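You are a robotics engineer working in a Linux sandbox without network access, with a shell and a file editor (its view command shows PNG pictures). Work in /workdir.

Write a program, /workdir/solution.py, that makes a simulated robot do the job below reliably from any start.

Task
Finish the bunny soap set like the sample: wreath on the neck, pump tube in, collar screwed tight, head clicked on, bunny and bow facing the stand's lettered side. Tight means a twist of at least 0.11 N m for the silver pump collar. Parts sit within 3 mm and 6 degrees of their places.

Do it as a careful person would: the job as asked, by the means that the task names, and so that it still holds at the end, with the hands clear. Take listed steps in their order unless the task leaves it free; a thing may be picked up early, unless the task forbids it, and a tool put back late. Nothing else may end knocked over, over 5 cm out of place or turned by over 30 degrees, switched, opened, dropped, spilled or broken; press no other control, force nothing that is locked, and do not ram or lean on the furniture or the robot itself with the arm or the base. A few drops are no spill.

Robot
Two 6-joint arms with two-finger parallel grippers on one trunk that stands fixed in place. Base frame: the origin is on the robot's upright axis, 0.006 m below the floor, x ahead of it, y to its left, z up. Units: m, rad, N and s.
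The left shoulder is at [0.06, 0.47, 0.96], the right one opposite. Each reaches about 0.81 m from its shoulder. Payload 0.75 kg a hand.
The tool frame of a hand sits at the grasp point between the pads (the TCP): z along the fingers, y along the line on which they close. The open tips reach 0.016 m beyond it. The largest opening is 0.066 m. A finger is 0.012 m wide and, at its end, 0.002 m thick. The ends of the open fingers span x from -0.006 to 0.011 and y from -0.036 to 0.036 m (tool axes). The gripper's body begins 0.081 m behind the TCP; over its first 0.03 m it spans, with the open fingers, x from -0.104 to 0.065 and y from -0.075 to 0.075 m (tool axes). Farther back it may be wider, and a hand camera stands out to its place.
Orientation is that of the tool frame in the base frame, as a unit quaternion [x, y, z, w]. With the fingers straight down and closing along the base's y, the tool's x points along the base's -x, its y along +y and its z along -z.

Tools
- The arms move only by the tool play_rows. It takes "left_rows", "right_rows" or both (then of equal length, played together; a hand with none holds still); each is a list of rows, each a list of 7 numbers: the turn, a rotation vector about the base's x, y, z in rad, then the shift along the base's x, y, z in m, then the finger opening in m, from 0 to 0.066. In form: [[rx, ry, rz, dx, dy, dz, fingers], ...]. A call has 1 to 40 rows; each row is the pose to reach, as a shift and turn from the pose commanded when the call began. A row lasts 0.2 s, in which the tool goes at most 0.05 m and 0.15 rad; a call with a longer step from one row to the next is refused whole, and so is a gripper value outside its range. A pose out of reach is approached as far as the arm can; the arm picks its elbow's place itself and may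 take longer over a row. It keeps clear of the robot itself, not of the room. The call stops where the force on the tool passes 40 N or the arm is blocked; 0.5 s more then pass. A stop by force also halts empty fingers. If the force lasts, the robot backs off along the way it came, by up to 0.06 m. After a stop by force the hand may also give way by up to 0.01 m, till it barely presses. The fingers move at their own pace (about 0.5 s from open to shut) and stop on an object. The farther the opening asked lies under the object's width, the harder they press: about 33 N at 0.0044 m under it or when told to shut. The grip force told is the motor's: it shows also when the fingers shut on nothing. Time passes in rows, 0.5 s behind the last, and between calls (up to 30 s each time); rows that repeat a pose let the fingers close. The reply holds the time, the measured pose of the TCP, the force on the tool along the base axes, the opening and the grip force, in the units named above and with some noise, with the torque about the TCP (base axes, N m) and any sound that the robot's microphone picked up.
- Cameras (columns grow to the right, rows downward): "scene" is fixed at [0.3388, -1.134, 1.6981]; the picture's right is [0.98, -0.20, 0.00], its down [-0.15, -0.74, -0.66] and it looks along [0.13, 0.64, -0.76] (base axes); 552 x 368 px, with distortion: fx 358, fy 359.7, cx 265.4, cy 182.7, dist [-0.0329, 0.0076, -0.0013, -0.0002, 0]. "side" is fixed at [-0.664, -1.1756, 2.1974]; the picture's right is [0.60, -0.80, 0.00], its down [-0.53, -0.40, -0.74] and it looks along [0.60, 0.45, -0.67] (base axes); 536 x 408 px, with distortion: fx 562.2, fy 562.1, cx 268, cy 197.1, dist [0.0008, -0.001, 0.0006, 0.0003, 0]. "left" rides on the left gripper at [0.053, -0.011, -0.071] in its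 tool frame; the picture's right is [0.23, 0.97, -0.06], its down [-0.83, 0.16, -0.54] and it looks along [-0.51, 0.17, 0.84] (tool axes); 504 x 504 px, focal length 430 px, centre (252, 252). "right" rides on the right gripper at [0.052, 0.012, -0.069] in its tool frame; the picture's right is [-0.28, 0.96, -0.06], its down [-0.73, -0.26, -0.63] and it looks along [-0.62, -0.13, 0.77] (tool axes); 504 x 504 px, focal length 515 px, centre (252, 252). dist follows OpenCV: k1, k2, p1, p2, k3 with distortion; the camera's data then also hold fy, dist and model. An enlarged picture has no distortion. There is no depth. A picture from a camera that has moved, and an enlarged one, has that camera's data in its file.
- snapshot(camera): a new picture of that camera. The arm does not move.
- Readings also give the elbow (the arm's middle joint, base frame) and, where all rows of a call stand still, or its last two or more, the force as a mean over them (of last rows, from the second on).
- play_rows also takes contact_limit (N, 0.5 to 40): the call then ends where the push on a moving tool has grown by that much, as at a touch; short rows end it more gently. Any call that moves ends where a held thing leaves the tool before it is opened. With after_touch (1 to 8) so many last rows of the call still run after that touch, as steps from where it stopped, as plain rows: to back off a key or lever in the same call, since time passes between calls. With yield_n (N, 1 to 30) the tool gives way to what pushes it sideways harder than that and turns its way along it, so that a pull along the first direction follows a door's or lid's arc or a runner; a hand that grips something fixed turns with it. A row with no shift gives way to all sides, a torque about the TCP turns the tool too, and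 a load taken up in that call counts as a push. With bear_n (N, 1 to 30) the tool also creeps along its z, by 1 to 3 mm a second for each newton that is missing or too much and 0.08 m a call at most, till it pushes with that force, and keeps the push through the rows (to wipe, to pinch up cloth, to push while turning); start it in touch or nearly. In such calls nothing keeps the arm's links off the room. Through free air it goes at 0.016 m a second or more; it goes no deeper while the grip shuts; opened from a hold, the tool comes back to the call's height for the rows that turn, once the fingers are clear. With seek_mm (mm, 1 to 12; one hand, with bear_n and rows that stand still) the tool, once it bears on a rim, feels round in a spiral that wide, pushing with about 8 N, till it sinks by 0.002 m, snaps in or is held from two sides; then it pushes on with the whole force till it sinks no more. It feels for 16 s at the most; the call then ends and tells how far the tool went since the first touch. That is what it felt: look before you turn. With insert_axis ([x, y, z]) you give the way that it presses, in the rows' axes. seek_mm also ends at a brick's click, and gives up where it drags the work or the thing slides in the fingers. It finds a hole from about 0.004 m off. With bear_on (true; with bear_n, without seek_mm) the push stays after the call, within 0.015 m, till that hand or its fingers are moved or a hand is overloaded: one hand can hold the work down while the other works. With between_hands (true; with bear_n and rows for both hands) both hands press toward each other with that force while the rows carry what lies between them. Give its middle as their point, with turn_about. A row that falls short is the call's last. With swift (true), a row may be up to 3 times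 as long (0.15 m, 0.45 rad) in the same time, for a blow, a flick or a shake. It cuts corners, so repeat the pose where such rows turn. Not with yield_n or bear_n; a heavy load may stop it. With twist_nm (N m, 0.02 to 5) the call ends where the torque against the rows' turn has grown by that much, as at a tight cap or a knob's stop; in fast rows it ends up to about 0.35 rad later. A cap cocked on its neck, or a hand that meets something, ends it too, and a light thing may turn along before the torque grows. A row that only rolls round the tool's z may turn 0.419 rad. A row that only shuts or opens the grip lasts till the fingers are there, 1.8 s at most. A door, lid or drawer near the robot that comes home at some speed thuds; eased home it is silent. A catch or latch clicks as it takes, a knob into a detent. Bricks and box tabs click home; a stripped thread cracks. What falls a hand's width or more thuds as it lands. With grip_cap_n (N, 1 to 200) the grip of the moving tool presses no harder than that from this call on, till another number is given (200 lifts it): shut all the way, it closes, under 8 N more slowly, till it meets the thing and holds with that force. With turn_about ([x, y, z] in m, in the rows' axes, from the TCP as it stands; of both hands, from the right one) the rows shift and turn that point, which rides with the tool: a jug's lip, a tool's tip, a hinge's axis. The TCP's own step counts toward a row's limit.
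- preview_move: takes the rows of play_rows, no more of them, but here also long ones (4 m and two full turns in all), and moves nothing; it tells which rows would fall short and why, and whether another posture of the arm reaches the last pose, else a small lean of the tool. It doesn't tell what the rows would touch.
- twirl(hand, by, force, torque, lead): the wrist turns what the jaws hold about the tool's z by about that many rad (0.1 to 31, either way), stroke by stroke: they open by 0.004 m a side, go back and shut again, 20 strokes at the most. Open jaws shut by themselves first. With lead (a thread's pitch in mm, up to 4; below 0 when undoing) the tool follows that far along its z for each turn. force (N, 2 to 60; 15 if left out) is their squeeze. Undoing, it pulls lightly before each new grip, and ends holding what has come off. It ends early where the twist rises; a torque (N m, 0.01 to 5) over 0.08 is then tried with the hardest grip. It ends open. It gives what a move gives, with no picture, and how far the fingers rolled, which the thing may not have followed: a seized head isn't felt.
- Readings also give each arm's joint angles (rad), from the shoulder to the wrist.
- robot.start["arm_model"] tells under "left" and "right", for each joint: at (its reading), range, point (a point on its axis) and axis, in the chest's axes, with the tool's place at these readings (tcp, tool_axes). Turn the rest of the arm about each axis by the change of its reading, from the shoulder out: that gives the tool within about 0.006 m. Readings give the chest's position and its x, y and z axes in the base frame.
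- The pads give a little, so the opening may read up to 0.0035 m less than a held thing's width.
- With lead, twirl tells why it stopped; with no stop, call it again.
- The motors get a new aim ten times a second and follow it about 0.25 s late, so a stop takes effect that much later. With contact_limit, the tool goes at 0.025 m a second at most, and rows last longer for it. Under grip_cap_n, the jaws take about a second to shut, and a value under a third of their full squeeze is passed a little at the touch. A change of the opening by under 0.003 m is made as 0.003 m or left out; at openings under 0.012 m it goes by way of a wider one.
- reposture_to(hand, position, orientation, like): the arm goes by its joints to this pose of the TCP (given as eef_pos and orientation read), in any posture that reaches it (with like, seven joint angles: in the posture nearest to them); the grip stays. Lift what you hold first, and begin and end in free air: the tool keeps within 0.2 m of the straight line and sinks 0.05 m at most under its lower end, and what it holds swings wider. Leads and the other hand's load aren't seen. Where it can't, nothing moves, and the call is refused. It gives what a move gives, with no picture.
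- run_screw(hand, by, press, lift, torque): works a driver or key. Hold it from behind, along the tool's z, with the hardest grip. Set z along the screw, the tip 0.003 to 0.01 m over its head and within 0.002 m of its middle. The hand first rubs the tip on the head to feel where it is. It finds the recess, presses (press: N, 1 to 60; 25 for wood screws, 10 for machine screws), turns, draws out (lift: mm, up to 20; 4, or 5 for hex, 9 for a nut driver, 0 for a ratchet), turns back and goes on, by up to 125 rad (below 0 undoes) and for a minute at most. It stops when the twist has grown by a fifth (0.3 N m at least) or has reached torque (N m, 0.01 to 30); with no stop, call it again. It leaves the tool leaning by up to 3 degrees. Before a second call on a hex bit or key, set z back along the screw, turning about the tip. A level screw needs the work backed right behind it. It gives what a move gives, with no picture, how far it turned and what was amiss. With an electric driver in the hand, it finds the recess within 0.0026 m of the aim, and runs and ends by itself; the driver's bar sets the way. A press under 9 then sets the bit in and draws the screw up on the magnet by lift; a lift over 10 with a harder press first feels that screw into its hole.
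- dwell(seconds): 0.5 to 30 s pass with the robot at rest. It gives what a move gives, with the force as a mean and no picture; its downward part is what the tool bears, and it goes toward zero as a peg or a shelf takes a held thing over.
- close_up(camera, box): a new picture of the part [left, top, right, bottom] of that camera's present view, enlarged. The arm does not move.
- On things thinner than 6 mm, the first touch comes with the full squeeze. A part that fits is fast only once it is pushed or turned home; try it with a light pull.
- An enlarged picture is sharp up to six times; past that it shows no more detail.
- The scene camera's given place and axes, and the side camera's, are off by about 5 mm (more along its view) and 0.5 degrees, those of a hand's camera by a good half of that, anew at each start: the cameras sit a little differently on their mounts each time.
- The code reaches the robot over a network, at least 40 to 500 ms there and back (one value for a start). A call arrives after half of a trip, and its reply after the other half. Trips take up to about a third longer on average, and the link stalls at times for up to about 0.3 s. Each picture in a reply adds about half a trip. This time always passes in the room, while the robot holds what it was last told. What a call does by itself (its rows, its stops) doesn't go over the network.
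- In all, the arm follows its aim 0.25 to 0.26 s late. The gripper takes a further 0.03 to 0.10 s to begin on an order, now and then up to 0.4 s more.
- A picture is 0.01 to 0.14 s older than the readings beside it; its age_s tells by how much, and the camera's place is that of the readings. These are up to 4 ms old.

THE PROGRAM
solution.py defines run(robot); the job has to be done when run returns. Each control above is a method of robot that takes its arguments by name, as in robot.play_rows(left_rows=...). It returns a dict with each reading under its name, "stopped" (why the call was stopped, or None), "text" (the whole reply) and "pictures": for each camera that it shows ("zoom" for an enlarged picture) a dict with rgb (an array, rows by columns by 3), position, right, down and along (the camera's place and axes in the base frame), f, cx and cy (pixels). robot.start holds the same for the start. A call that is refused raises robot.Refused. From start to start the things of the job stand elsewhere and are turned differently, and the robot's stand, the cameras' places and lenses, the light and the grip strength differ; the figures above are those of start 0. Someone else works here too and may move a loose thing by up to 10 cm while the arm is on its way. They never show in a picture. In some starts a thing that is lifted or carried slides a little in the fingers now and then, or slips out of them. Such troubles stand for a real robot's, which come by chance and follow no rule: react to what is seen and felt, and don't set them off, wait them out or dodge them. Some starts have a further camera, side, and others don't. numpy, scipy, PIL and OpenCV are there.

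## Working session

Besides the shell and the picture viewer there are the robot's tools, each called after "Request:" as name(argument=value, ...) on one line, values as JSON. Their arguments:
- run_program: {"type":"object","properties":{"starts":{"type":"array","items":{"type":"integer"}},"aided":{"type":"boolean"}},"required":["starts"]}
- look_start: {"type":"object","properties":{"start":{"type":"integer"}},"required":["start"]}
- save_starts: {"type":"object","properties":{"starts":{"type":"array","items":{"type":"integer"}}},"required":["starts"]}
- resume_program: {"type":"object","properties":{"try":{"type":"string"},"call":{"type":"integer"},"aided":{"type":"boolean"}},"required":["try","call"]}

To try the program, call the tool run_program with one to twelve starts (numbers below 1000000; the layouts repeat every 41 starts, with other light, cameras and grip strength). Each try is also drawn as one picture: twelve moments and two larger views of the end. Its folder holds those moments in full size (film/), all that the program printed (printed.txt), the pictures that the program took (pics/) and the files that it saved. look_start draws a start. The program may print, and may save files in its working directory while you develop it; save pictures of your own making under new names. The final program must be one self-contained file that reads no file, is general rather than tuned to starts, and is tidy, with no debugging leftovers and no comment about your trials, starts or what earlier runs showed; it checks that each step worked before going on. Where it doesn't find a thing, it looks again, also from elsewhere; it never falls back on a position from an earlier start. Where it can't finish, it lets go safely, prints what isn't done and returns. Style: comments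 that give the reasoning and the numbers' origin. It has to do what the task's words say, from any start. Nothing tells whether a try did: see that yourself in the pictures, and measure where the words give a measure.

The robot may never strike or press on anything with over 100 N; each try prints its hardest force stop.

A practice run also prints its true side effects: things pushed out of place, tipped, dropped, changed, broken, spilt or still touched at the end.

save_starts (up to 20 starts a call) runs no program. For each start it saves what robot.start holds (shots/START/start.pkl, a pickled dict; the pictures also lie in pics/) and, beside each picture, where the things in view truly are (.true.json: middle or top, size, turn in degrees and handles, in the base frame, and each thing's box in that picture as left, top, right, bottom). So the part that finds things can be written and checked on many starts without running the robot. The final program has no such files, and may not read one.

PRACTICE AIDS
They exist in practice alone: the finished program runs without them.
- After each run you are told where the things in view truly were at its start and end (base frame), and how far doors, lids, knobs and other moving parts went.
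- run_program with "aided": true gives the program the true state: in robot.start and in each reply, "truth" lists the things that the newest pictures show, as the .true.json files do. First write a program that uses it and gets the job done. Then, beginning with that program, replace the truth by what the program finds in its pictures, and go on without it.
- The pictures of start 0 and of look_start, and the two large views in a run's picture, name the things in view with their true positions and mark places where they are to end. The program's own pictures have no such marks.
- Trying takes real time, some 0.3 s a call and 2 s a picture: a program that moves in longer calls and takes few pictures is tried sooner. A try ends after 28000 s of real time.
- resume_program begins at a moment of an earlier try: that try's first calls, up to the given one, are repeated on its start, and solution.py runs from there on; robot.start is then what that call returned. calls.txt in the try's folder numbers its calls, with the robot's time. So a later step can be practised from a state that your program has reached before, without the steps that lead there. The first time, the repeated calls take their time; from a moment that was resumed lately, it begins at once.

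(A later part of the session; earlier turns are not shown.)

```bash
cd /workdir && cat src/h_scout.py
```

```text
# ----------------------------------------------------------------------------------------------
# Finding things
# ----------------------------------------------------------------------------------------------

# In the order of the search (what is found hides and excludes its look-alikes): the mm to a pixel
# at which a thing is sought; the yaws to try, so close that its rim stays within a pixel; and the
# agreement that it needs, between what the thing itself gives and what the craft supplies do.
Search = namedtuple('Search', 'step yaws sure')
SEARCH = {
    'sample': Search(2.8, np.arange(0, 360, 6), .55),
    'stand': Search(2.5, np.arange(0, 360, 5), .64),
    'bottle': Search(2, [0], .55),
    'holder': Search(2, np.arange(0, 90, 7.5), .58),
    'tube': Search(1.2, [0], .4),
    'wreath': Search(1.2, np.arange(0, 40, 5), .55),
    'soap': Search(1.7, np.arange(0, 180, 15), .65),
    'bow': Search(1.2, np.arange(0, 360, 10), .6),
    'collar': Search(1.2, [0], .57),
    'head': Search(1.2, np.arange(0, 360, 7.5), .6),
}
RAISED = {'tube': HOLDER_TOP}  # it hangs by its flange
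WORK_AREA = np.mgrid[.22:.61:.06, -.42:.49:.06].reshape(2, -1).T  # tiles of table that the arms reach
# What to look at (x, y), how far from straight down and toward which azimuth. The first four views
# cover the work area; the others look behind the tall things.
STATIONS = [((.4, -.22), 25, 0), ((.4, -.04), 25, 10), ((.4, .1), 25, -10), ((.4, .28), 25, 0),
            ((.46, .18), 15, -90), ((.36, .05), 30, -80), ((.46, -.12), 15, 90), ((.42, .08), 35, 80),
            ((.32, -.2), 10, 0), ((.32, .28), 10, 0), ((.42, .3), 15, 90), ((.42, -.3), 15, -90)]


class Scout:
    """Moves the hand cameras about and finds things on the table."""

    def __init__(self, belief, eyes, arms, planner):
        self.belief, self.eyes, self.arms, self.planner = belief, eyes, arms, planner
        self.missing = set(SEARCH)
        self.hints = []  # places to look at first
        self.seen = {side: set() for side in SIGN}

    def go(self, arm, T):
        """The other hand makes way first, unless it is at work."""
        other = self.arms[OTHER[arm.side]]
        if not other.load:
            other.park()
        arm.bend_wrist(1)
        arm.travel(T)

    def view(self, point, ignore, slant, azimuth=None, distance=.17):
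        """Brings a camera to where it sees a point well. Returns its side."""
        for arm, T in itertools.islice(self.planner.viewpoints(point, ignore, slant, azimuth, distance), 0, 25, 5):
            try:
                self.go(arm, T)
            except NoWay:
                continue
            if arm.opening < WIDEST:
                arm.fingers(WIDEST)
            return arm.side
        raise NoWay('no camera gets a view')

    def scan(self, picture, name):
        """Lays a thing's outline on every place of the table in view: (agreement, pose) of the best
        place for each tile and yaw."""
        belief, (step, yaws, _) = self.belief, SEARCH[name]
        shape = self.eyes.shape(name, whole=True)
        to_camera = inv(belief.camera(picture.posture))
        obstacles = Obstacles(belief, 'left', belief.family(name))
        offsets = np.mgrid[-30:30:step, -30:30:step, :1].reshape(3, -1).T * MM
        found = []
        for x, y in WORK_AREA:
            middle = np.array([x, y, belief.table + RAISED.get(name, 0) * belief.mm])
            places = middle + offsets
            if name == 'tube':
                places = places[norm((places - belief.where('holder')[:3, 3])[:, :2], axis=1) < .05]
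            else:
                places = places[obstacles.distances(places + UP * .002).min(0) > .005]
            places = places[picture.shows(picture.pixels(moved(to_camera, places + UP * shape.top / 2 * belief.mm)))]
            if not len(places):
                continue
            reduced = picture.reduced(moved(to_camera, middle)[2] / picture.f / (step * MM))
            for yaw in yaws:
                sighting = Sighting(shape, to_camera @ pose(middle, UP * yaw * DEG), belief.mm)
                points, tangents, weights = sighting.outline(200 if name in ('sample', 'tube') else 90)
                above = points[:, 2] >= 0
                normals = sighting.project(reduced, (points[above], tangents[above]))[1]
                spread_out = (np.float32(moved(sighting.T, points[above] * belief.mm))
                              + np.float32((places - middle) @ to_camera[:3, :3].T)[:, None])
                scores = reduced.agreements(spread_out, normals, weights[above])
                found.append((scores.max(), pose(places[scores.argmax()], UP * yaw * DEG)))
        return found

    def confirm(self, picture, name):
        """Measures a thing if it shows beyond doubt, and returns the agreement. A short piece of
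        outline fits nearly anywhere, so it counts for less."""
        state = self.belief.save()
        score = self.eyes.measure(picture, name, whole=True) * min(self.eyes.share(picture, name) / .8, 1)
        if score < SEARCH[name].sure:
            self.belief.restore(state)
            return 0
        return score

    def note(self, picture, name):
        if self.confirm(picture, name):
            self.seen[picture.posture.side].add(name)

    def suppose(self, name, T, picture):
        """Puts a thing where a picture suggests: on that line of sight, wherever the camera truly is."""
        belief, middle = self.belief, SHAPES[name].middle * [1, 1, name != 'tube']
        ray = moved(inv(belief.camera(picture.posture)) @ T, middle * belief.mm)

        def at():
            camera = belief.camera(picture.posture)
            along, height = camera[:3, :3] @ ray, belief.table + (RAISED.get(name, 0) + middle[2]) * belief.mm
            return pose(camera[:3, 3] + along * (height - camera[2, 3]) / along[2], T[:3, :3]) @ pose(-middle * belief.mm)

        belief.put(name, None, at, spread(3, 5, 4, 3) if name == 'tube' else spread(0, 5, 4, 0))  # the tube may lean

    def trial(self, name, T, picture):
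        state = self.belief.save()
        self.suppose(name, T, picture)
        score = self.confirm(picture, name)
        self.belief.restore(state)
        return score

    def seek(self, name, pictures, scans):
        """Tries the best places of a scan in earnest. True if the thing is at one of them."""
        belief = self.belief
        places = [(T, picture) for picture in scans
                  for _, T in sorted(self.scan(picture, name), key=lambda found: -found[0])[:5]]
        scores = [self.trial(name, *place) for place in places]
        if not any(scores):
            return False
        T, best = places[np.argmax(scores)]
        if name == 'stand':  # only its recesses tell one end from the other
            T = max(T, T @ about_z(np.pi), key=lambda S: self.trial(name, S, best))
        self.suppose(name, T, best)
        for picture in sorted(pictures, key=lambda picture: picture is not best):
            self.note(picture, name)
        belief.ground = np.vstack([belief.ground, moved(belief.where(name), bulk_points(name) * belief.mm)[:, :2]])
        return True

    def lose(self, name):
        """Till it is found, the arms keep clear of where it was."""
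        self.missing.add(name)
        self.hints.append(np.r_[self.belief.where(name)[:2, 3], self.belief.table])

    def tour(self):
        """Brings a camera to one place after another, and yields its side."""
        for place, slant, azimuth in STATIONS:
            hinted = True
            while hinted:
                hinted = bool(self.hints)
                try:
                    if hinted:
                        yield self.view(self.hints.pop(), list(SEARCH), 20 * DEG, distance=.35)
                    else:
                        yield self.view(np.r_[place, self.belief.table], list(SEARCH), slant * DEG, azimuth * DEG, .42)
                except NoWay:
                    continue

    def find(self):
        """Looks about till all things are found, and one of them by both hands: that ties the arms'
        errors together. At first nothing is decided on fewer than the four views that cover the work
        area, so that each thing can outdo its look-alikes."""
        belief, tour, pictures, fresh = self.belief, self.tour(), [], []
        while self.missing or not self.seen['left'] & self.seen['right']:
            side = next(tour, None)
            if side is None:
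                raise Trouble('not found: ' + ', '.join(self.missing or ['a thing that both hands see']))
            picture = self.eyes.mosaic(side)
            self.eyes.measure_fingers(picture)
            for name in [name for name in SEARCH if name not in self.missing]:
                self.note(picture, name)
            pictures.append(picture)
            fresh.append(picture)
            if len(pictures) < 4 and 'sample' in self.missing:
                continue
            for name in [name for name in SEARCH if name in self.missing]:
                if self.seek(name, pictures, fresh):
                    self.missing.remove(name)
                    if name == 'holder':
                        self.hints.append((belief.where(name) @ belief.up(HOLDER_TOP))[:3, 3])
            fresh = []
        self.hints = []
```

```bash
cd /workdir && cat src/i_job.py
```

```text
# ----------------------------------------------------------------------------------------------
# The job
# ----------------------------------------------------------------------------------------------

# Where the collar rests on the thread and the head on the stem, before they are made fast.
RESTS = {'collar': 119.3, 'head': 157.}
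TURNS = {'wreath': ALL_ROUND, 'tube': ALL_ROUND, 'collar': ALL_ROUND, 'soap': (0, 12)}
THREAD = 3.  # nominal mm a turn
TIGHT = .26  # N m: the 0.11 asked for, and as much again and more for the friction in the reading


class Job:
    def __init__(self, robot):
        self.robot, self.belief = robot, Belief(robot.start)
        self.eyes = Eyes(robot, self.belief)
        self.arms = {side: Arm(robot, self.belief, side) for side in SIGN}
        self.planner = Planner(self.belief, self.eyes, self.arms)
        self.scout = Scout(self.belief, self.eyes, self.arms, self.planner)
        self.held = None  # the Move with which a hand holds its load
        self.worker = None  # the side that screws and clicks

    # -- Taking a part from here to there --

    def seat(self, name):
        belief, (onto, (x, y, z)) = self.belief, SEATS[name]

        def at():
            place = np.array([x, y, RESTS.get(name, z)]) * belief.mm
            if name in ('bow', 'head'):  # these go over the tube, which has some play in the neck
                place[:2] = moved(belief.between(onto, 'tube'), UP * (place[2] - NECK_TOP * belief.mm))[:2]
            return belief.where(onto) @ pose(place)

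        return Target(onto, at, TURNS.get(name, (0,)))

    def check(self, side, name, shift=.7):
        """Makes sure that a thing still stands where it did, give or take `shift` mm. Returns what
        was seen of it and of all that is on it."""
        family = self.belief.family(name)
        self.belief.loosen(name, spread(0, 1, shift, 0))
        for rider in family[1:]:
            self.belief.loosen(rider, spread(.2, 1, .25, .1))
        seen = self.eyes.look(side, *family)
        if not seen:
            raise Lost(name)
        return seen

    def check_load(self, arm):
        """Sees how a part lies in the fingers; if not as it did, it may have slid."""
        name = arm.load
        for sigma in (spread(1, 1, .3, .3), spread(5, 5, 3, 3)):
            self.belief.loosen(name, sigma, arm.pose @ pose(TIPS))
            if self.eyes.look(arm.side, *self.belief.family(name)[::-1]):
                break
        if not self.holds(arm):
            raise Trouble(f'the {name} has slipped')

    def holds(self, arm):
        """The opening reads up to 3.5 mm under the width."""
        return -6 * MM < arm.posture.opening - self.planner.width(arm.load, self.held.heading) < 3 * MM

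    def hover(self, arm, at, height, look, point=TIPS, within=.7 * MM):
        """Brings the tool exactly over at(), coming from above and looking on the way."""
        for extra in (7 * MM, 0):
            if arm.pose[2, 3] - at()[2, 3] > height + 2 * extra or not extra:
                arm.glide(raised(at(), height + extra))
        look()
        arm.trim(raised(at(), arm.pose[2, 3] - at()[2, 3]), point, within)

    def grasp(self, arm, name, move):
        belief, gate, force = self.belief, self.planner.gate(name), self.planner.grip(name).force

        def at():
            return belief.where(name) @ self.planner.grasp(name, move.heading, move.pitch)

        def look():
            if self.eyes.share(self.eyes.frame(arm.side, arm.opening), name) > .15:
                self.check(arm.side, name)

        self.planner.failed.append((name, move))
        arm.fingers(self.planner.opening(name, move.heading))
        self.scout.go(arm, raised(at(), gate + .02))
        look()
        self.hover(arm, at, gate, look, within=(.5 if name == 'wreath' else .8) * MM)
        if arm.sink(at()) > 2.5 * MM:
            raise Trouble(f'the fingers did not get round the {name}')
        for cap in sorted({6, force}):  # a weak grip closes slowly, and doesn't jolt loose parts
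            arm.fingers(0, grip_cap_n=cap)
        belief.hand_over(name, arm.side)
        belief.loosen(name, spread(1.5, 3, 1, .7), arm.pose @ pose(TIPS))
        self.held = move
        if not self.holds(arm):
            raise Trouble(f'the fingers missed the {name}')
        self.planner.failed.pop()

    def pick(self, arm, name, move):
        self.grasp(arm, name, move)
        arm.glide(raised(arm.pose, self.planner.lift(name)))
        self.check_load(arm)

    def place(self, arm, name, target, turn):
        belief, onto = self.belief, target.onto
        watcher = arm.side

        def at():
            return target.at() @ about_z(HEADINGS[turn]) @ belief.between(name, arm.side)

        def fetch_watcher():
            return self.scout.view(target.at()[:3, 3] + UP * .02, belief.family(onto) + belief.family(name),
                                   55 * DEG, distance=.2)

        def look():
            nonlocal watcher
            self.check_load(arm)
            if onto and watcher == arm.side:
                try:
                    return self.check(watcher, onto)
                except Lost:  # the load may hide it
                    watcher = fetch_watcher()
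            if onto:
                self.check(watcher, onto)
                self.eyes.look(watcher, name)

        self.scout.go(arm, raised(at(), self.planner.lift(name)))
        if onto and name == 'bottle':  # its belly hides its foot from the hand that carries it
            watcher = fetch_watcher()
        look()
        for height, within in GATES[name] if onto else [(7, 3)]:
            for _ in range(4):
                self.hover(arm, at, height * belief.mm, look, belief.between(arm.side, name)[:3, 3], within * MM)
                if arm.sink(raised(at(), max(height - 13, 0) * belief.mm)) < 3 * MM:
                    break
                arm.glide(raised(arm.pose, .02))
            else:
                raise Trouble(f'the {name} does not go in')
        if arm.sink(at()) > 3 * MM:
            raise Trouble(f'the {name} sticks short of its place')
        return self.release(arm, onto)

    def release(self, arm, onto):
        """Lets go, and looks where the part has settled. True if it shows."""
        belief, name = self.belief, arm.load
        if onto:
            belief.loosen(onto, spread(0, 1, 1.5, 0))  # it gives way as a part goes in
            belief.hand_over(name, onto, spread(1.5, 2, 1, 1.5))
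        else:
            belief.put(name, None, lambda: pose((*belief.where(name)[:2, 3], belief.table),
                                                UP * yaw_of(belief.where(name))), spread(0, 3, 2, 0))
        opening, self.held = self.planner.opening(name, self.held.heading), None
        arm.fingers(opening)
        arm.glide(raised(arm.pose, self.planner.gate(name) + .012))
        return bool(set(belief.family(name)) & set(self.eyes.look(arm.side, *belief.family(onto or name))))

    def bring(self, name, target):
        """Takes a part to a target, by way of the table if need be. True if it is seen there."""
        for _ in range(3):
            move, stop = self.planner.choose(name, target, self.held)
            arm = self.arms[move.side]
            if not self.held:
                self.pick(arm, name, move)
            seen = self.place(arm, name, stop, move.turn)
            if stop is target:
                return seen
        raise Trouble(f'the {name} does not get to its place')

    def error(self, name, fast=True):
        """How far a part is from its seat: mm, and degrees."""
        onto, (x, y, z) = SEATS[name]
        T = self.belief.between(onto, name)
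        turn = wrap(yaw_of(T), 2 * np.pi / len(TURNS.get(name, (0,)))) * (TURNS.get(name) is not ALL_ROUND)
        place = np.array([x, y, z if fast else RESTS.get(name, z)]) * self.belief.mm
        return norm(T[:3, 3] - place) / MM, np.hypot(tilt_of(T), turn) / DEG

    def sits(self, name, fast=True):
        """Within the task's 3 mm and 6 degrees, less what the pictures may be off by. A part that
        only rests where it is to be made fast has more leeway."""
        if self.belief.parent[name] != SEATS[name][0]:
            return False
        shift, turn = self.error(name, fast)
        return shift < 2.5 and turn < 4.5 if fast or name not in RESTS else shift < 3.5 and turn < 8

    def inspect(self, name):
        """Looks at a part that has been put on, from one side after another till it shows."""
        belief, onto = self.belief, self.belief.parent[name]
        for azimuth in (None, -np.pi / 2, np.pi / 2):
            side = self.scout.view(belief.where(name)[:3, 3] + UP * .01, belief.family(onto), 55 * DEG, azimuth)
            belief.loosen(name, spread(3, 3, 1.5, 2))
            if set(belief.family(name)) & set(self.check(side, onto)):
                return
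        raise Lost(name)

    def straighten(self, name):
        """Turns the bow or the head on the spot, if it faces more than 3 degrees off."""
        belief = self.belief

        def off():
            fronts = [belief.where(thing) for thing in ('bottle', belief.parent['bottle']) if thing]
            return np.mean([yaw_of(inv(belief.where(name)) @ T) for T in fronts])

        for _ in range(3):
            if abs(off()) < 3 * DEG:
                return
            move = self.planner.carry(name, 0, self.planner.costs(name, belief.where(name)), (0,))
            if move.cost == np.inf:
                return
            arm = self.arms[move.side]
            self.grasp(arm, name, move)
            for _ in range(3):
                self.check_load(arm)
                if abs(off()) > DEG:
                    arm.glide(belief.where(name) @ about_z(off()) @ belief.between(name, arm.side))
            self.release(arm, 'bottle')
            self.inspect(name)

    def put_on(self, name):
        if not self.sits(name, fast=False):
            clearing = None if self.held else self.planner.clearing(name, self.seat(name))
            if clearing:
                self.bring(*clearing)
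            seen = self.bring(name, self.seat(name))
            if not seen or not self.sits(name, fast=False):
                self.inspect(name)
        if name in ('bow', 'head'):
            self.straighten(name)
        if not self.sits(name, fast=False):
            raise Trouble('the {} sits {:.1f} mm and {:.0f} degrees off'.format(name, *self.error(name, fast=False)))

    # -- The other steps --

    def make_room(self):
        """The hand nearer to the tube works from above; the bottle goes where the other can hold it."""
        tube = self.belief.where('tube')[:3, 3]
        self.worker = min(SIGN, key=lambda side: norm(tube - SHOULDER[side]))
        place = self.planner.bench(self.worker)[0]
        if place is not None:
            self.bring('bottle', self.planner.on_table(place, turns=ALL_ROUND))

    def above(self, name, height, roll=0.):
        """The worker's tool on a part's axis, the fingers' ends at that height, the wrist rolled."""
        place = moved(self.belief.where(name), UP * height * self.belief.mm)
        return pose(place + UP * TIPS[2]) @ leaning(self.arms[self.worker].heading(place) - roll, 0)

    def hold_bottle(self, helper):
        belief, heading = self.belief, self.planner.bench(self.worker)[1]

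        def at(back):
            return self.planner.side_hold(belief.where('bottle')[:3, 3], heading) @ pose(-UP * back)

        self.arms[self.worker].park()
        helper.fingers(WIDEST)
        helper.bend_wrist(-1)
        helper.travel(at(.07))
        for back in (.05, .03):
            self.check(helper.side, 'bottle')
            helper.glide(at(back))
        self.check(helper.side, 'bottle')
        for back in (.018, .008, 0, 0):
            helper.glide(at(back))
        helper.fingers(0, grip_cap_n=20)
        belief.loosen('bottle', spread(0, 2, 1.5, 0))
        if helper.posture.opening < 46 * belief.mm:  # the belly is 55 wide there
            raise Trouble('the helping hand missed the bottle')

    def stroke(self, arm):
        """Turns the gripped collar as far as the wrist goes. True once it is tight."""
        def room():
            return HIGHEST[5] - SIGN[arm.side] * arm.q[5]

        arm.press(4)  # for the thread to catch
        arm.roll(.04, .02)
        idle = min(arm.posture.torque[2], .1)
        while room() > .4:
            # Slow rows, because the stop comes a quarter of a second late and the seat is hard.
            if arm.roll(min(room() - .3, 2.7), .07, THREAD * self.belief.mm, twist_nm=.1)['stopped']:
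                twists = []
                for _ in range(14):
                    arm.roll(.015)
                    twists.append(arm.posture.torque[2] - idle)
                    if np.mean(twists[-2:]) > TIGHT:
                        arm.roll(-.035)  # lets the wrist's spring unwind
                        return True
        return False

    def screw(self):
        belief, arm, helper = self.belief, self.arms[self.worker], self.arms[OTHER[self.worker]]
        self.hold_bottle(helper)

        def at():
            return self.above('collar', GRIPS['collar'].tips, -2.75)

        arm.fingers(self.planner.opening('collar') + 2 * LEEWAY)
        arm.travel(raised(at(), .055))
        self.check(arm.side, 'bottle')
        for _ in range(5):
            self.hover(arm, at, .012, lambda: self.check(arm.side, 'bottle'), UP * TIPS[2], .5 * MM)
            arm.sink(at())
            free = arm.bias
            arm.fingers(0, grip_cap_n=HARD)
            tight = self.stroke(arm)
            arm.send([arm.q], arm.bias if tight else free)
            arm.fingers(self.planner.opening('collar') + 2 * LEEWAY)
            arm.glide(raised(arm.pose, .055 if tight else .022))
            belief.loosen('collar', spread(1, 0, .5, 3))
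            belief.loosen('tube', spread(1, 0, .7, .3))
            belief.loosen('wreath', spread(0, 5, .3, 0))
            self.check(arm.side, 'bottle', 1.5)
            if tight:
                break
            arm.roll(SIGN[arm.side] * (arm.solve(at()) - arm.q)[5])
        self.let_go(helper)
        self.check(arm.side, 'bottle', 1.5)
        if not tight or self.error('collar')[0] > 2.5:
            raise Trouble('the collar does not run down its thread')
        self.planner.handle = 'collar'

    def find_bunny(self, azimuths):
        """Looks at the belly toward one azimuth after another until the bunny shows."""
        belief = self.belief
        for azimuth in azimuths:
            side = self.scout.view((belief.where('bottle') @ belief.up(85))[:3, 3], belief.family('bottle'),
                                   60 * DEG, azimuth)
            self.check(side, 'bottle')
            angle = self.eyes.bunny(self.eyes.close_up(side, 'bottle'))
            if angle is not None:
                belief.turn_axes('bottle', angle)
                return True
        return False

    def find_front(self):
        belief = self.belief
        if not self.find_bunny(np.array([0, -75, 75, -150, 150]) * DEG):
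            T = belief.where('bottle')
            self.bring('bottle', self.planner.on_table(T[:3, 3], yaw_of(T), range(9, 16)))
            raise Trouble('the bunny does not show')
        self.find_bunny([yaw_of(belief.where('bottle')) + np.pi / 2])  # once more, face to face

    def click(self):
        """Presses the head home with the shut fingers' ends: held by its sides, it would slide."""
        belief, arm = self.belief, self.arms[self.worker]

        def at():
            return self.above('head', 17.7) @ pose(-TIPS * [1, 0, 0])

        self.scout.go(arm, raised(at(), .025))
        self.check(arm.side, 'bottle')
        arm.fingers(.006)
        self.hover(arm, at, .006, lambda: self.check(arm.side, 'bottle'))
        arm.sink(at())
        free, top = arm.bias, at()
        for _ in range(16):
            if arm.press(2.5, top).get('heard') or arm.posture.force[2] > 33:
                break
        sunk = top[2, 3] - arm.pose[2, 3]
        arm.send([arm.q] * 2, free)
        arm.glide(raised(arm.pose, .025))
        belief.put('head', 'bottle', lambda: raised(belief.between('bottle', 'head'), -sunk))
        self.inspect('head')
        if self.error('head')[0] > 2.5:
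            raise Trouble('the head has not clicked on')
        self.planner.handle = 'head'

    def look_over(self):
        """Loose parts may have shifted while the bottle was carried."""
        self.inspect('bow')
        self.straighten('bow')
        for name in ('bottle', 'soap'):
            self.inspect(name)
            self.put_on(name)
        wrong = [name for name in SEATS if (np.array(self.error(name)) > (3, 6)).any()]
        if wrong:
            raise Trouble('out of place: ' + ', '.join(wrong))

    # -- When something goes wrong --

    def let_go(self, arm):
        """The helping hand opens and draws back the way it came."""
        arm.fingers(WIDEST)
        arm.glide(arm.pose @ pose(-UP * .07))

    def withdraw(self, arm):
        """Out from between the things: straight up, as far as the arm goes."""
        if arm.bent < 0:
            return self.let_go(arm)
        if not arm.load and arm.opening == 0:
            arm.fingers(arm.posture.opening + 3 * LEEWAY)
        for height in np.arange(self.belief.table + .3 - arm.pose[2, 3], .01, -.02):
            if arm.reaches(raised(arm.pose, height), .1) is not None:
                return arm.glide(raised(arm.pose, height), step=.015)

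    def recover(self, trouble):
        """Gets the hands clear, and marks what has to be looked for."""
        belief, lost = self.belief, {trouble.name} if isinstance(trouble, Lost) else set()
        if 'tube' in lost and belief.parent['tube'] is None:
            lost.add('holder')
        for arm in self.arms.values():
            if arm.load and not self.holds(arm):
                lost.add(arm.load)
                belief.hand_over(arm.load, None)
                self.held = None
        for way in (self.withdraw, Arm.park):
            for arm in sorted(self.arms.values(), key=lambda arm: -arm.pose[2, 3]):
                self.try_to(f'{arm.side} hand clear', lambda: way(arm))
        for name in lost:
            self.scout.lose(name)

    def set_down(self):
        """Puts what a hand still holds on the freest place of the table that it can reach."""
        name = self.arms[self.held.side].load
        places, room = self.planner.spots(name)
        for place in places[np.argsort(-room)[::15]]:
            if self.held:
                self.try_to(f'{name} set down', lambda: self.bring(name, self.planner.on_table(place, turns=ALL_ROUND)))

    def try_to(self, title, action):
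        """Returns the trouble, if there was any."""
        try:
            action()
        except (Trouble, self.robot.Refused) as trouble:
            print(f'{title}: {trouble}')
            return trouble

    def attempt(self, title, step):
        for _ in range(5):
            trouble = self.try_to(title, self.scout.find) or self.try_to(title, step)
            if not trouble:
                return True
            self.recover(trouble)
        return False

    def steps(self):
        return [
            ('wreath on the neck', lambda: self.put_on('wreath')),
            ('bottle within both hands\' reach', self.make_room),
            ('pump tube in', lambda: self.put_on('tube')),
            ('collar on', lambda: self.put_on('collar')),
            ('collar screwed tight', self.screw),
            ('bunny found', self.find_front),
            ('bow on', lambda: self.put_on('bow')),
            ('head on', lambda: self.put_on('head')),
            ('head clicked', self.click),
            ('soap on the stand', lambda: self.put_on('soap')),
            ('bottle on the stand', lambda: self.put_on('bottle')),
            ('all parts in their places', self.look_over),
        ]

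    def run(self):
        steps = self.steps()
        while steps and self.attempt(*steps[0]):
            steps.pop(0)
        if self.held:
            self.set_down()
        self.recover(None)
        print('Not done: ' + ', '.join(title for title, _ in steps) if steps else 'The soap set is finished.')


def run(robot):
    Job(robot).run()
```

```bash
cd /workdir && cat src/e_vision.py src/d_belief.py
```

```text
# ----------------------------------------------------------------------------------------------
# Matching a shape's outline to the edges in a picture
# ----------------------------------------------------------------------------------------------

class Picture:
    """A hand camera's picture. `free` is 1 where the hand's own fingers are not."""

    def __init__(self, rgb, f, centre, posture, free):
        self.rgb, self.f, self.centre, self.posture, self.free = rgb, f, np.array(centre), posture, free
        self.copies = {}

    def reduced(self, factor):
        """A smaller copy, in steps of a half octave."""
        steps = int(np.clip(np.round(-2 * np.log2(factor)), 0, 7))
        if steps and steps not in self.copies:
            n = round(len(self.rgb) * 2 ** (-steps / 2))
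            rgb, free = (cv2.resize(a, (n, n), interpolation=cv2.INTER_AREA) for a in (self.rgb, self.free))
            k = n / len(self.rgb)
            self.copies[steps] = Picture(rgb, self.f * k, self.centre * k, self.posture, np.float32(free > .99))
        return self.copies.get(steps, self)

    def pixels(self, points):
        return points[..., :2] / np.maximum(points[..., 2:], .004) * self.f + self.centre - .5

    def shows(self, pixels):
        x, y = np.clip(np.round(pixels).astype(int), 0, len(self.free) - 1).T
        return (self.free[y, x] > 0) & (pixels > 2).all(1) & (pixels < len(self.free) - 3).all(1)

    @cached_property
    def smooth(self):
        return cv2.GaussianBlur(np.float32(self.rgb), (0, 0), .8)

    @cached_property
    def edges(self):
        return edge_field(self.smooth) * self.free[..., None]

    def slide(self, pixels, normals, weights, reach):
        """The agreement of an outline with the edges, for each shift of up to `reach` pixels."""
        field = np.pad(np.dstack([self.edges, self.free]), ((2 * reach,) * 2,) * 2 + ((0, 0),))
        windows = np.lib.stride_tricks.sliding_window_view(field, (2 * reach + 1,) * 2, (0, 1))
        corner = np.round(pixels).astype(int) + reach
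        near = np.flatnonzero(((corner >= 0) & (corner < len(windows))).all(1))
        wanted = np.float32(np.c_[doubled(normals), np.ones(len(pixels))] * weights[:, None])
        sums = sum(np.einsum('nc,ncij->cij', wanted[k], windows[corner[k, 1], corner[k, 0]])
                   for k in np.array_split(near, 1 + reach ** 2 // 500))  # in batches, to save memory
        return (sums[0] + sums[1]) / np.maximum(sums[2], .7 * sums[2].max() + 1e-6)

    def agreement(self, pixels, normals, weights):
        """About 0.9 where the whole outline lies on sharp edges, 0 on chance ones."""
        agreed = np.sum(sample(self.edges, pixels[None])[0] * doubled(normals), 1)
        weights = weights * self.shows(pixels)
        return agreed @ weights / max(weights.sum(), 1e-6)

    def agreements(self, points, normals, weights):
        """The same for many copies of an outline, given in the camera's axes."""
        pixels = points[..., :2] * (np.float32(self.f) / points[..., 2:]) + np.float32(self.centre - .5)
        found = cv2.remap(self.edges, pixels, None, cv2.INTER_LINEAR).reshape(len(points), -1)
        return found @ np.float32(doubled(normals) * weights[:, None]).ravel() / weights.sum()

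    def offsets(self, pixels, normals, reach):
        """How far along each normal the likeliest edge lies, and whether there is one."""
        steps = np.arange(-2.5 * reach - 2, 2.5 * reach + 2.01, .5)
        lines = pixels[:, None] + normals[:, None] * steps[:, None]
        beside = 1.5 * normals[:, None, ::-1] * [1, -1]
        colours = sum(sample(self.smooth, lines + k * beside, cv2.INTER_CUBIC) for k in (-1, 0, 1)) / 3
        rise = norm(colours[:, 2:] - colours[:, :-2], axis=2)
        a, b, c = rise[:, :-2], rise[:, 1:-1], rise[:, 2:]
        peak = (b > a) & (b >= c) & (b > 2.5)  # grey levels a pixel: just over the grain
        offset = steps[2:-2] + peak * .25 * (c - a) / np.maximum(2 * b - a - c, 1e-6)
        likely = peak * np.minimum(b, 20) * np.exp(-.5 * (offset / reach) ** 2)
        return offset[np.arange(len(pixels)), likely.argmax(1)], likely.max(1) > 0


def sample(image, pixels, method=cv2.INTER_LINEAR):
    return cv2.remap(image, np.float32(pixels), None, method, borderMode=cv2.BORDER_REPLICATE)


def doubled(normals):
    """Directions with their angle doubled, so that dark-to-light and light-to-dark count alike."""
    x, y = normals.T
    return np.c_[x * x - y * y, 2 * x * y]


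def edge_field(image):
    """Thinned colour edges as doubled directions. Their strength levels off from 6 grey levels a
    pixel on: white on white has to count nearly as much as white on the dark table."""
    gx, gy = cv2.Sobel(image, -1, 1, 0) / 8, cv2.Sobel(image, -1, 0, 1) / 8
    field = np.dstack([(gx * gx - gy * gy).sum(2), 2 * (gx * gy).sum(2)])
    power, angle = norm(field, axis=2), np.arctan2(field[..., 1], field[..., 0]) / 2
    grid, across = np.dstack(np.indices(power.shape, np.float32)[::-1]), np.dstack([np.cos(angle), np.sin(angle)])
    ridge = (power >= sample(power, grid + across)) & (power >= sample(power, grid - across))
    return 3 * cv2.GaussianBlur(field * (ridge / (power + 36))[..., None], (0, 0), 1.2)


class Sighting:
    """A shape as a camera should see it: at pose T in the camera's axes, `mm` metres to its
    millimetre, behind some (shape, pose) blockers. A `change` is a turn, a shift and a growth."""

    def __init__(self, shape, T, mm, blockers=()):
        self.shape, self.T, self.mm, self.blockers = shape, T, mm, blockers

    def outline(self, count, change=np.zeros(7)):
        eye = inv(stepped(self.T, change[:6]))[:3, 3] / self.mm
        points, tangents, weights = self.shape.outline(eye, count)
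        seen = ~self.shape.hides(points, eye) & ~self.blocked(points, change)
        return points[seen], tangents[seen], weights[seen]

    def blocked(self, points, change=np.zeros(7)):
        hidden, points = np.zeros(len(points), bool), moved(stepped(self.T, change[:6]), points * self.mm)
        for shape, T in self.blockers:
            hidden |= shape.hides(moved(inv(T), points) / self.mm, inv(T)[:3, 3] / self.mm)
        return hidden

    def project(self, picture, outline, change=np.zeros(7)):
        """Pixels and normals of the outline, and how the pixels move with a further change."""
        T = stepped(self.T, change[:6])
        arms = outline[0] @ T[:3, :3].T * self.mm * (1 + change[6])
        points, tangents = arms + T[:3, 3], outline[1] @ T[:3, :3].T
        depth = np.maximum(points[:, 2:], .004)
        flat = points[:, :2] / depth
        normals = unit(tangents[:, :2] - flat * tangents[:, 2:])[:, ::-1] * [-1, 1]
        shift = np.dstack([np.tile(np.eye(2), (len(flat), 1, 1)), -flat]) * picture.f / depth[..., None]
        motion = np.dstack([np.cross(arms[:, None], shift), shift, shift @ arms[..., None]])
        return picture.pixels(points), normals, motion

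    def guesses(self, picture, outline, C):
        """The changes, out of the covariance C, that lay the outline on most edges."""
        pixels, normals, motion = self.project(picture, outline)
        shown = picture.shows(pixels)
        G = motion[shown].mean(0)
        S = G @ C @ G.T + np.eye(2)
        reach = int(min(3.3 * np.sqrt(np.linalg.eigvalsh(S)[1]), 110))
        shifts = np.dstack(np.mgrid[-reach:reach + 1, -reach:reach + 1][::-1])
        unlikely = .006 * np.sum(shifts @ inv(S) * shifts, 2)
        # Sliding covers the shift in the picture. What else can happen to the outline is drawn by lot.
        rest = C - C @ G.T @ inv(S) @ G @ C
        J = np.einsum('ni,nij->nj', normals, motion)[shown]
        count = int(min(4 * np.mean(np.sum(J @ rest * J, 1)), 60))
        draws = np.random.default_rng(0).standard_normal((count, 7)) @ np.linalg.cholesky(rest).T * 1.2
        found = []
        for change in [np.zeros(7), *draws]:
            turned = self.outline(180, change) if norm(change[:3]) > .2 else outline
            scores = picture.slide(*self.project(picture, turned, change)[:2], turned[2], reach) - unlikely
            change[3:5] += np.linalg.solve(G[:, 3:5], shifts.reshape(-1, 2)[scores.argmax()])
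            found.append((scores.max(), change))
        return [change for _, change in sorted(found, key=lambda f: -f[0])[:3]]

    def refine(self, stages, change, C):
        """Draws the outline onto the nearest edges, in ever finer (picture, reach) stages."""
        for k, (picture, reach) in enumerate(stages):
            if k % 3 == 0:
                outline = self.outline(320, change)
                if len(outline[0]) < 8:
                    return 0, change, C
            pixels, normals, motion = self.project(picture, outline, change)
            offsets, found = picture.offsets(pixels, normals, reach)
            weights = outline[2] * picture.shows(pixels)
            # Neighbours err together: the outline counts as 25 points, each good to half a pixel.
            weights = weights * found / (1 + (2 * offsets / reach) ** 2) ** 1.5 * 100 / max(weights.sum(), 80)
            J = np.einsum('ni,nij->nj', normals, motion)
            after = inv(J.T * weights @ J + inv(C))
            change = change + after @ (J.T @ (weights * offsets) - inv(C) @ change)
        scores = [picture.agreement(*self.project(picture, outline, change)[:2], outline[2])
                  for picture, _ in stages[2:4]]
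        return np.mean(scores), change, after

    def match(self, picture, C):
        """Agreement, change and its covariance; None if too little of the shape is in view."""
        outline = self.outline(180)
        pixels = self.project(picture, outline)[0]
        shown = picture.shows(pixels)
        if shown.sum() < 14 or self.T[2, 3] < 0:
            return None
        per_mm = picture.f * self.mm / moved(self.T, outline[0][shown].mean(0) * self.mm)[2]
        coarse = np.clip(40 / norm(pixels[shown].std(0)), 1 / per_mm, 2 / per_mm)
        fine = min(1, 5 / per_mm)  # the shapes are not known better than a fifth of a millimetre
        stages = [(picture.reduced(factor), reach) for factor, reach in
                  [(coarse, 2.5), (coarse, 2), (coarse, 1.5), (np.sqrt(coarse * fine), 1.5), (fine, 1.5), (fine, 1.2)]]
        fits = [self.refine(stages, guess, C) for guess in self.guesses(stages[0][0], outline, C)]
        return max(fits, key=lambda fit: fit[0] - .003 * fit[1] @ inv(C) @ fit[1])


class Eyes:
    """Takes the hand cameras' pictures and feeds what they show to the belief."""

    SIDE = 504  # pixels
    # What one picture can be off by however well it matches: turn, shift, growth.
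    FLOOR = np.diag(np.square([.006, .006, .006, .1 * MM, .1 * MM, .15 * MM, .003]))

    def __init__(self, robot, belief):
        self.robot, self.belief = robot, belief
        self.f = {side: robot.start['pictures'][side]['f'] for side in SIGN}

    def frame(self, side, opening, f=None, centre=(SIDE / 2, SIDE / 2)):
        """An empty picture that knows where the fingers are in it."""
        picture = Picture(None, f or self.f[side], centre, self.belief.postures[side],
                          np.ones((self.SIDE, self.SIDE), np.float32))
        to_camera = inv(self.belief.mount(side))
        for which in (-1, 1):
            tip, middle, root = (np.array(finger(which, opening, z, .5)) for z in (16.6, -30, -60))
            for corners in [(tip, middle), (middle, root, root + (14, 0, 16))]:  # a bulge near the root
                pixels = picture.pixels(moved(to_camera, np.vstack(corners) * MM))
                cv2.fillConvexPoly(picture.free, cv2.convexHull(np.int32(np.round(pixels))), 0)
        return picture

    def take(self, side, box=None):
        if box is None:
            shot = self.robot.snapshot(camera=side)['pictures'][side]
        else:
            shot = self.robot.close_up(camera=side, box=box)['pictures']['zoom']
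        posture = self.belief.postures[side]
        posture.update(camera_pose(shot) @ inv(self.belief.mounts[side]))  # the arm settles after its reply
        picture = self.frame(side, posture.opening, shot['f'], (shot['cx'], shot['cy']))
        picture.rgb = np.asarray(shot['rgb'])
        return picture

    def mosaic(self, side):
        """The whole view at twice the resolution, from four enlarged quarters."""
        def joined(left, right):  # each has its own exposure
            gain = np.sqrt(np.median((left[:, -1] + 1.) / (right[:, 0] + 1.), 0))
            return np.hstack([left / gain, right * gain]).swapaxes(0, 1)

        half = self.SIDE // 2
        rows = [[self.take(side, [x, y, x + half, y + half]) for x in (0, half)] for y in (0, half)]
        rgb = joined(*[joined(left.rgb, right.rgb) for left, right in rows])
        free = np.block([[quarter.free for quarter in row] for row in rows])
        return Picture(np.ascontiguousarray(rgb, np.float32), rows[0][0].f, rows[0][0].centre, rows[0][0].posture, free)

    def close_up(self, side, *names, margin=8 * MM):
        """A picture enlarged round what is in view of these things."""
        frame = self.frame(side, self.belief.postures[side].opening)
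        corners = []
        for name in names:
            sighting = self.sighting(name, self.belief.camera(frame.posture))
            pixels = sighting.project(frame, sighting.outline(180))[0]
            corners += [pixels[frame.shows(pixels)] + sign * margin * frame.f / norm(sighting.T[:3, 3])
                        for sign in (-1, 1)]
        corners = np.vstack(corners)
        half = int(max(np.ptp(corners, axis=0).max() / 2, self.SIDE / 12)) if len(corners) else self.SIDE
        if half > self.SIDE / 3:
            return self.take(side)
        x, y = np.clip((corners.min(0) + corners.max(0)) / 2, half, self.SIDE - half).astype(int).tolist()
        return self.take(side, [x - half, y - half, x + half, y + half])

    def shape(self, name, whole):
        """The whole of a thing includes all that rides on it."""
        belief = self.belief
        if not whole or not belief.riders(name):
            return SHAPES[name]
        poses = {part: belief.between(name, part) for part in belief.family(name)}
        return Shape.joined(*[(SHAPES[part], pose(T[:3, 3] / belief.mm, T[:3, :3])) for part, T in poses.items()])

    def sighting(self, name, camera, whole=False):
        belief = self.belief
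        own = belief.family(name) if whole else [name]
        seen = {other: inv(camera) @ belief.where(other) for other in belief.parent}
        middles = {other: moved(T, SHAPES[other].middle * belief.mm) for other, T in seen.items()}
        cones = {other: SHAPES[other].radius * belief.mm / norm(middle) for other, middle in middles.items()}
        blockers = [(SHAPES[other], T) for other, T in seen.items() if other not in own
                    and norm(unit(middles[other]) - unit(middles[name])) < cones[other] + cones[name]]
        return Sighting(self.shape(name, whole), seen[name], belief.mm, blockers)

    def learn(self, picture, sighting, predict, least):
        """Matches a sighting; predict() gives its pose and size from the belief. Returns the
        agreement, or 0 if it doesn't fit."""
        def change():
            T, mm = predict()
            return np.r_[apart(sighting.T, T), mm / sighting.mm - 1]

        slope = self.belief.slope(change)
        stale = picture.posture is not self.belief.postures[picture.posture.side]  # its flex is forgotten
        before = slope @ self.belief.P @ slope.T + self.FLOOR + stale * np.diag(np.r_[spread(0, 0, .6, .6), 0] ** 2)
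        score, found, after = sighting.match(picture, before) or (0, np.zeros(7), before)
        # 40 is far out in a chi-square of 7: the thing has moved, or this is something else.
        if score < least or found @ inv(before) @ found > 40:
            return 0
        self.belief.correct(slope, before, found, after)
        return score

    def measure(self, picture, name, whole=False):
        belief = self.belief
        return self.learn(picture, self.sighting(name, belief.camera(picture.posture), whole),
                          lambda: (inv(belief.camera(picture.posture)) @ belief.where(name), belief.mm), .35)

    def share(self, picture, name):
        """How much of a whole thing's outline is in view, of what lies over its foot."""
        sighting = self.sighting(name, self.belief.camera(picture.posture), whole=True)
        outline = Sighting(sighting.shape, sighting.T, sighting.mm).outline(180)
        seen = picture.shows(sighting.project(picture, outline)[0]) & ~sighting.blocked(outline[0])
        return np.average(seen, weights=outline[2] * (outline[0][:, 2] >= 0))

    def measure_fingers(self, picture):
        """The fingers in their own camera's picture tell how that camera sits on the hand."""
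        side, belief = picture.posture.side, self.belief
        whole = Picture(picture.rgb, picture.f, picture.centre, picture.posture, np.ones_like(picture.free))
        sighting = Sighting(finger_shape(picture.posture.opening), inv(belief.mount(side)), MM)
        return self.learn(whole, sighting, lambda: (inv(belief.mount(side)), MM), .4)

    def look(self, side, *names):
        """Measures these things in one picture. Returns those that are where they should be."""
        picture = self.close_up(side, *names)
        return [name for name in names if self.measure(picture, name)]

    def bunny(self, picture):
        """How far round the bottle the bunny is from the believed front; None if it doesn't show.
        Its outline is slid round the belly until there is tan just inside and white just outside."""
        sighting = self.sighting('bottle', self.belief.camera(picture.posture))
        rim = np.linspace(BUNNY[:-1], BUNNY[1:], 4)[1:3].reshape(-1, 2)
        outward = np.tile(unit(np.diff(BUNNY, axis=0))[:, ::-1] * [-1, 1], (2, 1))
        angles = np.arange(-180, 180) * DEG
        tans = []
        for around, z in ((rim - .7 * outward).T, (rim + .7 * outward).T):
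            points = on_belly(around + 29 * angles[:, None], z + 0 * angles[:, None])
            pixels = picture.pixels(moved(sighting.T, points * sighting.mm))
            colours = sample(picture.smooth, pixels)
            tans.append((colours[..., 0] - colours[..., 2]) / (colours.sum(2) + 30))
        points, pixels = points.reshape(-1, 3), pixels.reshape(-1, 2)
        facing = np.sum(unit(inv(sighting.T)[:3, 3] / sighting.mm - points) * unit(points * [1, 1, 0]), 1)
        seen = ((facing > .2) & picture.shows(pixels) & ~sighting.blocked(points)).reshape(len(angles), -1)
        scores = np.sum(np.tanh((tans[0] - tans[1]) / .04) * seen, 1) / np.maximum(seen.sum(1), .7 * len(rim))
        if scores.max() < .3:
            return None
        return np.angle(np.maximum(scores - .8 * scores.max(), 0) @ np.exp(1j * angles))


# ----------------------------------------------------------------------------------------------
# Where everything is: one Kalman filter for the things, the table and the arms' own errors
# ----------------------------------------------------------------------------------------------

def spread(tilt=0., turn=0., across=0., along=0.):
    """Standard deviations of a pose: degrees about x and y, about z; mm along x and y, along z."""
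    return np.array([tilt * DEG, tilt * DEG, turn * DEG, across * MM, across * MM, along * MM])


def small(step):
    return pose(step[3:], step[:3])


class Belief:
    """The fits have about 1 mm of play, while the hands lie millimetres and degrees from their
    readings. So each arm gets a shifted base, joint offsets, a shifted camera and a `flex` that
    fades as it moves on; every picture of a known part corrects these along with the part."""

    FLEX = spread(.07, .07, .25, .3)
    WORK = pose((.3, 0, .9))  # the base's error is counted about the middle of the work

    def __init__(self, start):
        self.x, self.P = np.zeros(0), np.zeros((0, 0))
        self.slots, self.parent, self.origin = {}, {}, {}
        self.ground = np.zeros((0, 2))  # outlines where parts have stood: between them is free table
        self.postures = {side: Posture(start, side) for side in SIGN}
        self.mounts = {side: inv(self.postures[side].read) @ camera_pose(start['pictures'][side])
                       for side in SIGN}
        self.add('size', [.05], 1.)
        self.add('table', [.008], .76)
        for side in SIGN:
            self.add(side + ' base', spread(.6, .5, 5, 5))
            self.add(side + ' joints', [.015, .015, .02, .045, .045, .045])
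            self.add(side + ' mount', spread(.2, .2, 3.2, 3.2))
            self.add(side + ' flex', self.FLEX)
        for name in SHAPES:
            self.add(name, spread())
            self.forget(name)

    def __getitem__(self, name):
        return self.x[self.slots[name]]

    def add(self, name, sigma, value=0.):
        self.slots[name] = slice(len(self.x), len(self.x) + len(sigma))
        self.x = np.r_[self.x, np.full(len(sigma), value)]
        self.P = block_diag(self.P, np.diag(np.square(sigma)))

    @property
    def mm(self):
        """Metres per nominal millimetre of the parts."""
        return self['size'][0] * MM

    @property
    def table(self):
        return self['table'][0]

    def up(self, height):
        return pose(UP * height * self.mm)

    def base(self, side):
        return self.WORK @ small(self[side + ' base']) @ pose(-self.WORK[:3, 3])

    def tool(self, posture):
        side = posture.side
        return (self.base(side) @ forward(side, posture.q + self[side + ' joints']) @ posture.finer
                @ small(self[side + ' flex']))

    def mount(self, side):
        return self.mounts[side] @ small(self[side + ' mount'])

    def camera(self, posture):
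        return self.tool(posture) @ self.mount(posture.side)

    def where(self, name):
        """The true pose of a thing, of a hand ('left', 'right') or of the room (None)."""
        if name is None:
            return np.eye(4)
        if name in SIGN:
            return self.tool(self.postures[name])
        return self.where(self.parent[name]) @ self.origin[name] @ small(self[name])

    def between(self, frame, name):
        return inv(self.where(frame)) @ self.where(name)

    def riders(self, name):
        """All that rides on a thing or in a hand."""
        direct = [other for other, parent in self.parent.items() if parent == name]
        return direct + [rider for other in direct for rider in self.riders(other)]

    def family(self, name):
        return [name] + self.riders(name)

    def read(self, reply):
        for side in SIGN:
            before, self.postures[side] = self.postures[side], Posture(reply, side)
            keep = np.exp(-norm((self.postures[side].q - before.q) * [1, 1, 1, 1, 1, .4]))
            slot = self.slots[side + ' flex']
            self.x[slot] *= keep
            self.P[slot] *= keep
            self.P[:, slot] *= keep
            self.P[slot, slot] += np.diag(self.FLEX ** 2) * (1 - keep ** 2)

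    def save(self):
        return self.x.copy(), self.P.copy(), dict(self.parent), dict(self.origin)

    def restore(self, state):
        self.x, self.P, self.parent, self.origin = state

    def slope(self, function):
        """How function() changes with the state."""
        value, x, columns = function(), self.x, []
        for step in np.eye(len(x)) * 1e-6:
            self.x = x + step
            columns.append((function() - value) / 1e-6)
        self.x = x
        return np.transpose(columns)

    def put(self, name, parent, function, sigma=spread()):
        """From now on `name` rides on `parent`, at the pose function(), give or take sigma."""
        T, slot = function(), self.slots[name]
        F = np.eye(len(self.x))
        F[slot] = self.slope(lambda: apart(np.eye(4), inv(T) @ function()))
        self.P = F @ self.P @ F.T
        self.x[slot], self.parent[name], self.origin[name] = 0, parent, T
        self.loosen(name, sigma)

    def hand_over(self, name, parent, sigma=spread()):
        self.put(name, parent, lambda: self.between(parent, name), sigma)

    def turn_axes(self, name, angle):
        """A round thing's front turns out to lie elsewhere. What rides on it stays where it is."""
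        for rider in [other for other, parent in self.parent.items() if parent == name]:
            self.put(rider, name, lambda: about_z(-angle) @ self.between(name, rider))
        self.put(name, self.parent[name], lambda: self.between(self.parent[name], name) @ about_z(angle))

    def loosen(self, name, sigma, about=None):
        """The thing may have moved by sigma, in its own axes or those of the pose `about`."""
        A = np.eye(4) if about is None else inv(self.where(name)) @ about
        R, slot = A[:3, :3], self.slots[name]
        G = np.block([[R, 0 * R], [np.cross(A[:3, 3], R.T).T, R]]) * sigma
        self.P[slot, slot] += G @ G.T

    def forget(self, name):
        """What has not been found is kept behind the robot, where it is in nobody's way or view."""
        self.put(name, None, lambda: pose((-2, 0, 2)))

    def correct(self, slope, before, change, after):
        """Something with this slope and the covariance `before` was found off by `change`, and is
        now known with the covariance `after`."""
        gain = np.linalg.solve(before, slope @ self.P).T
        self.x = self.x + gain @ change
        self.P = self.P - gain @ (before - after) @ gain.T
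        self.P = (self.P + self.P.T) / 2
```

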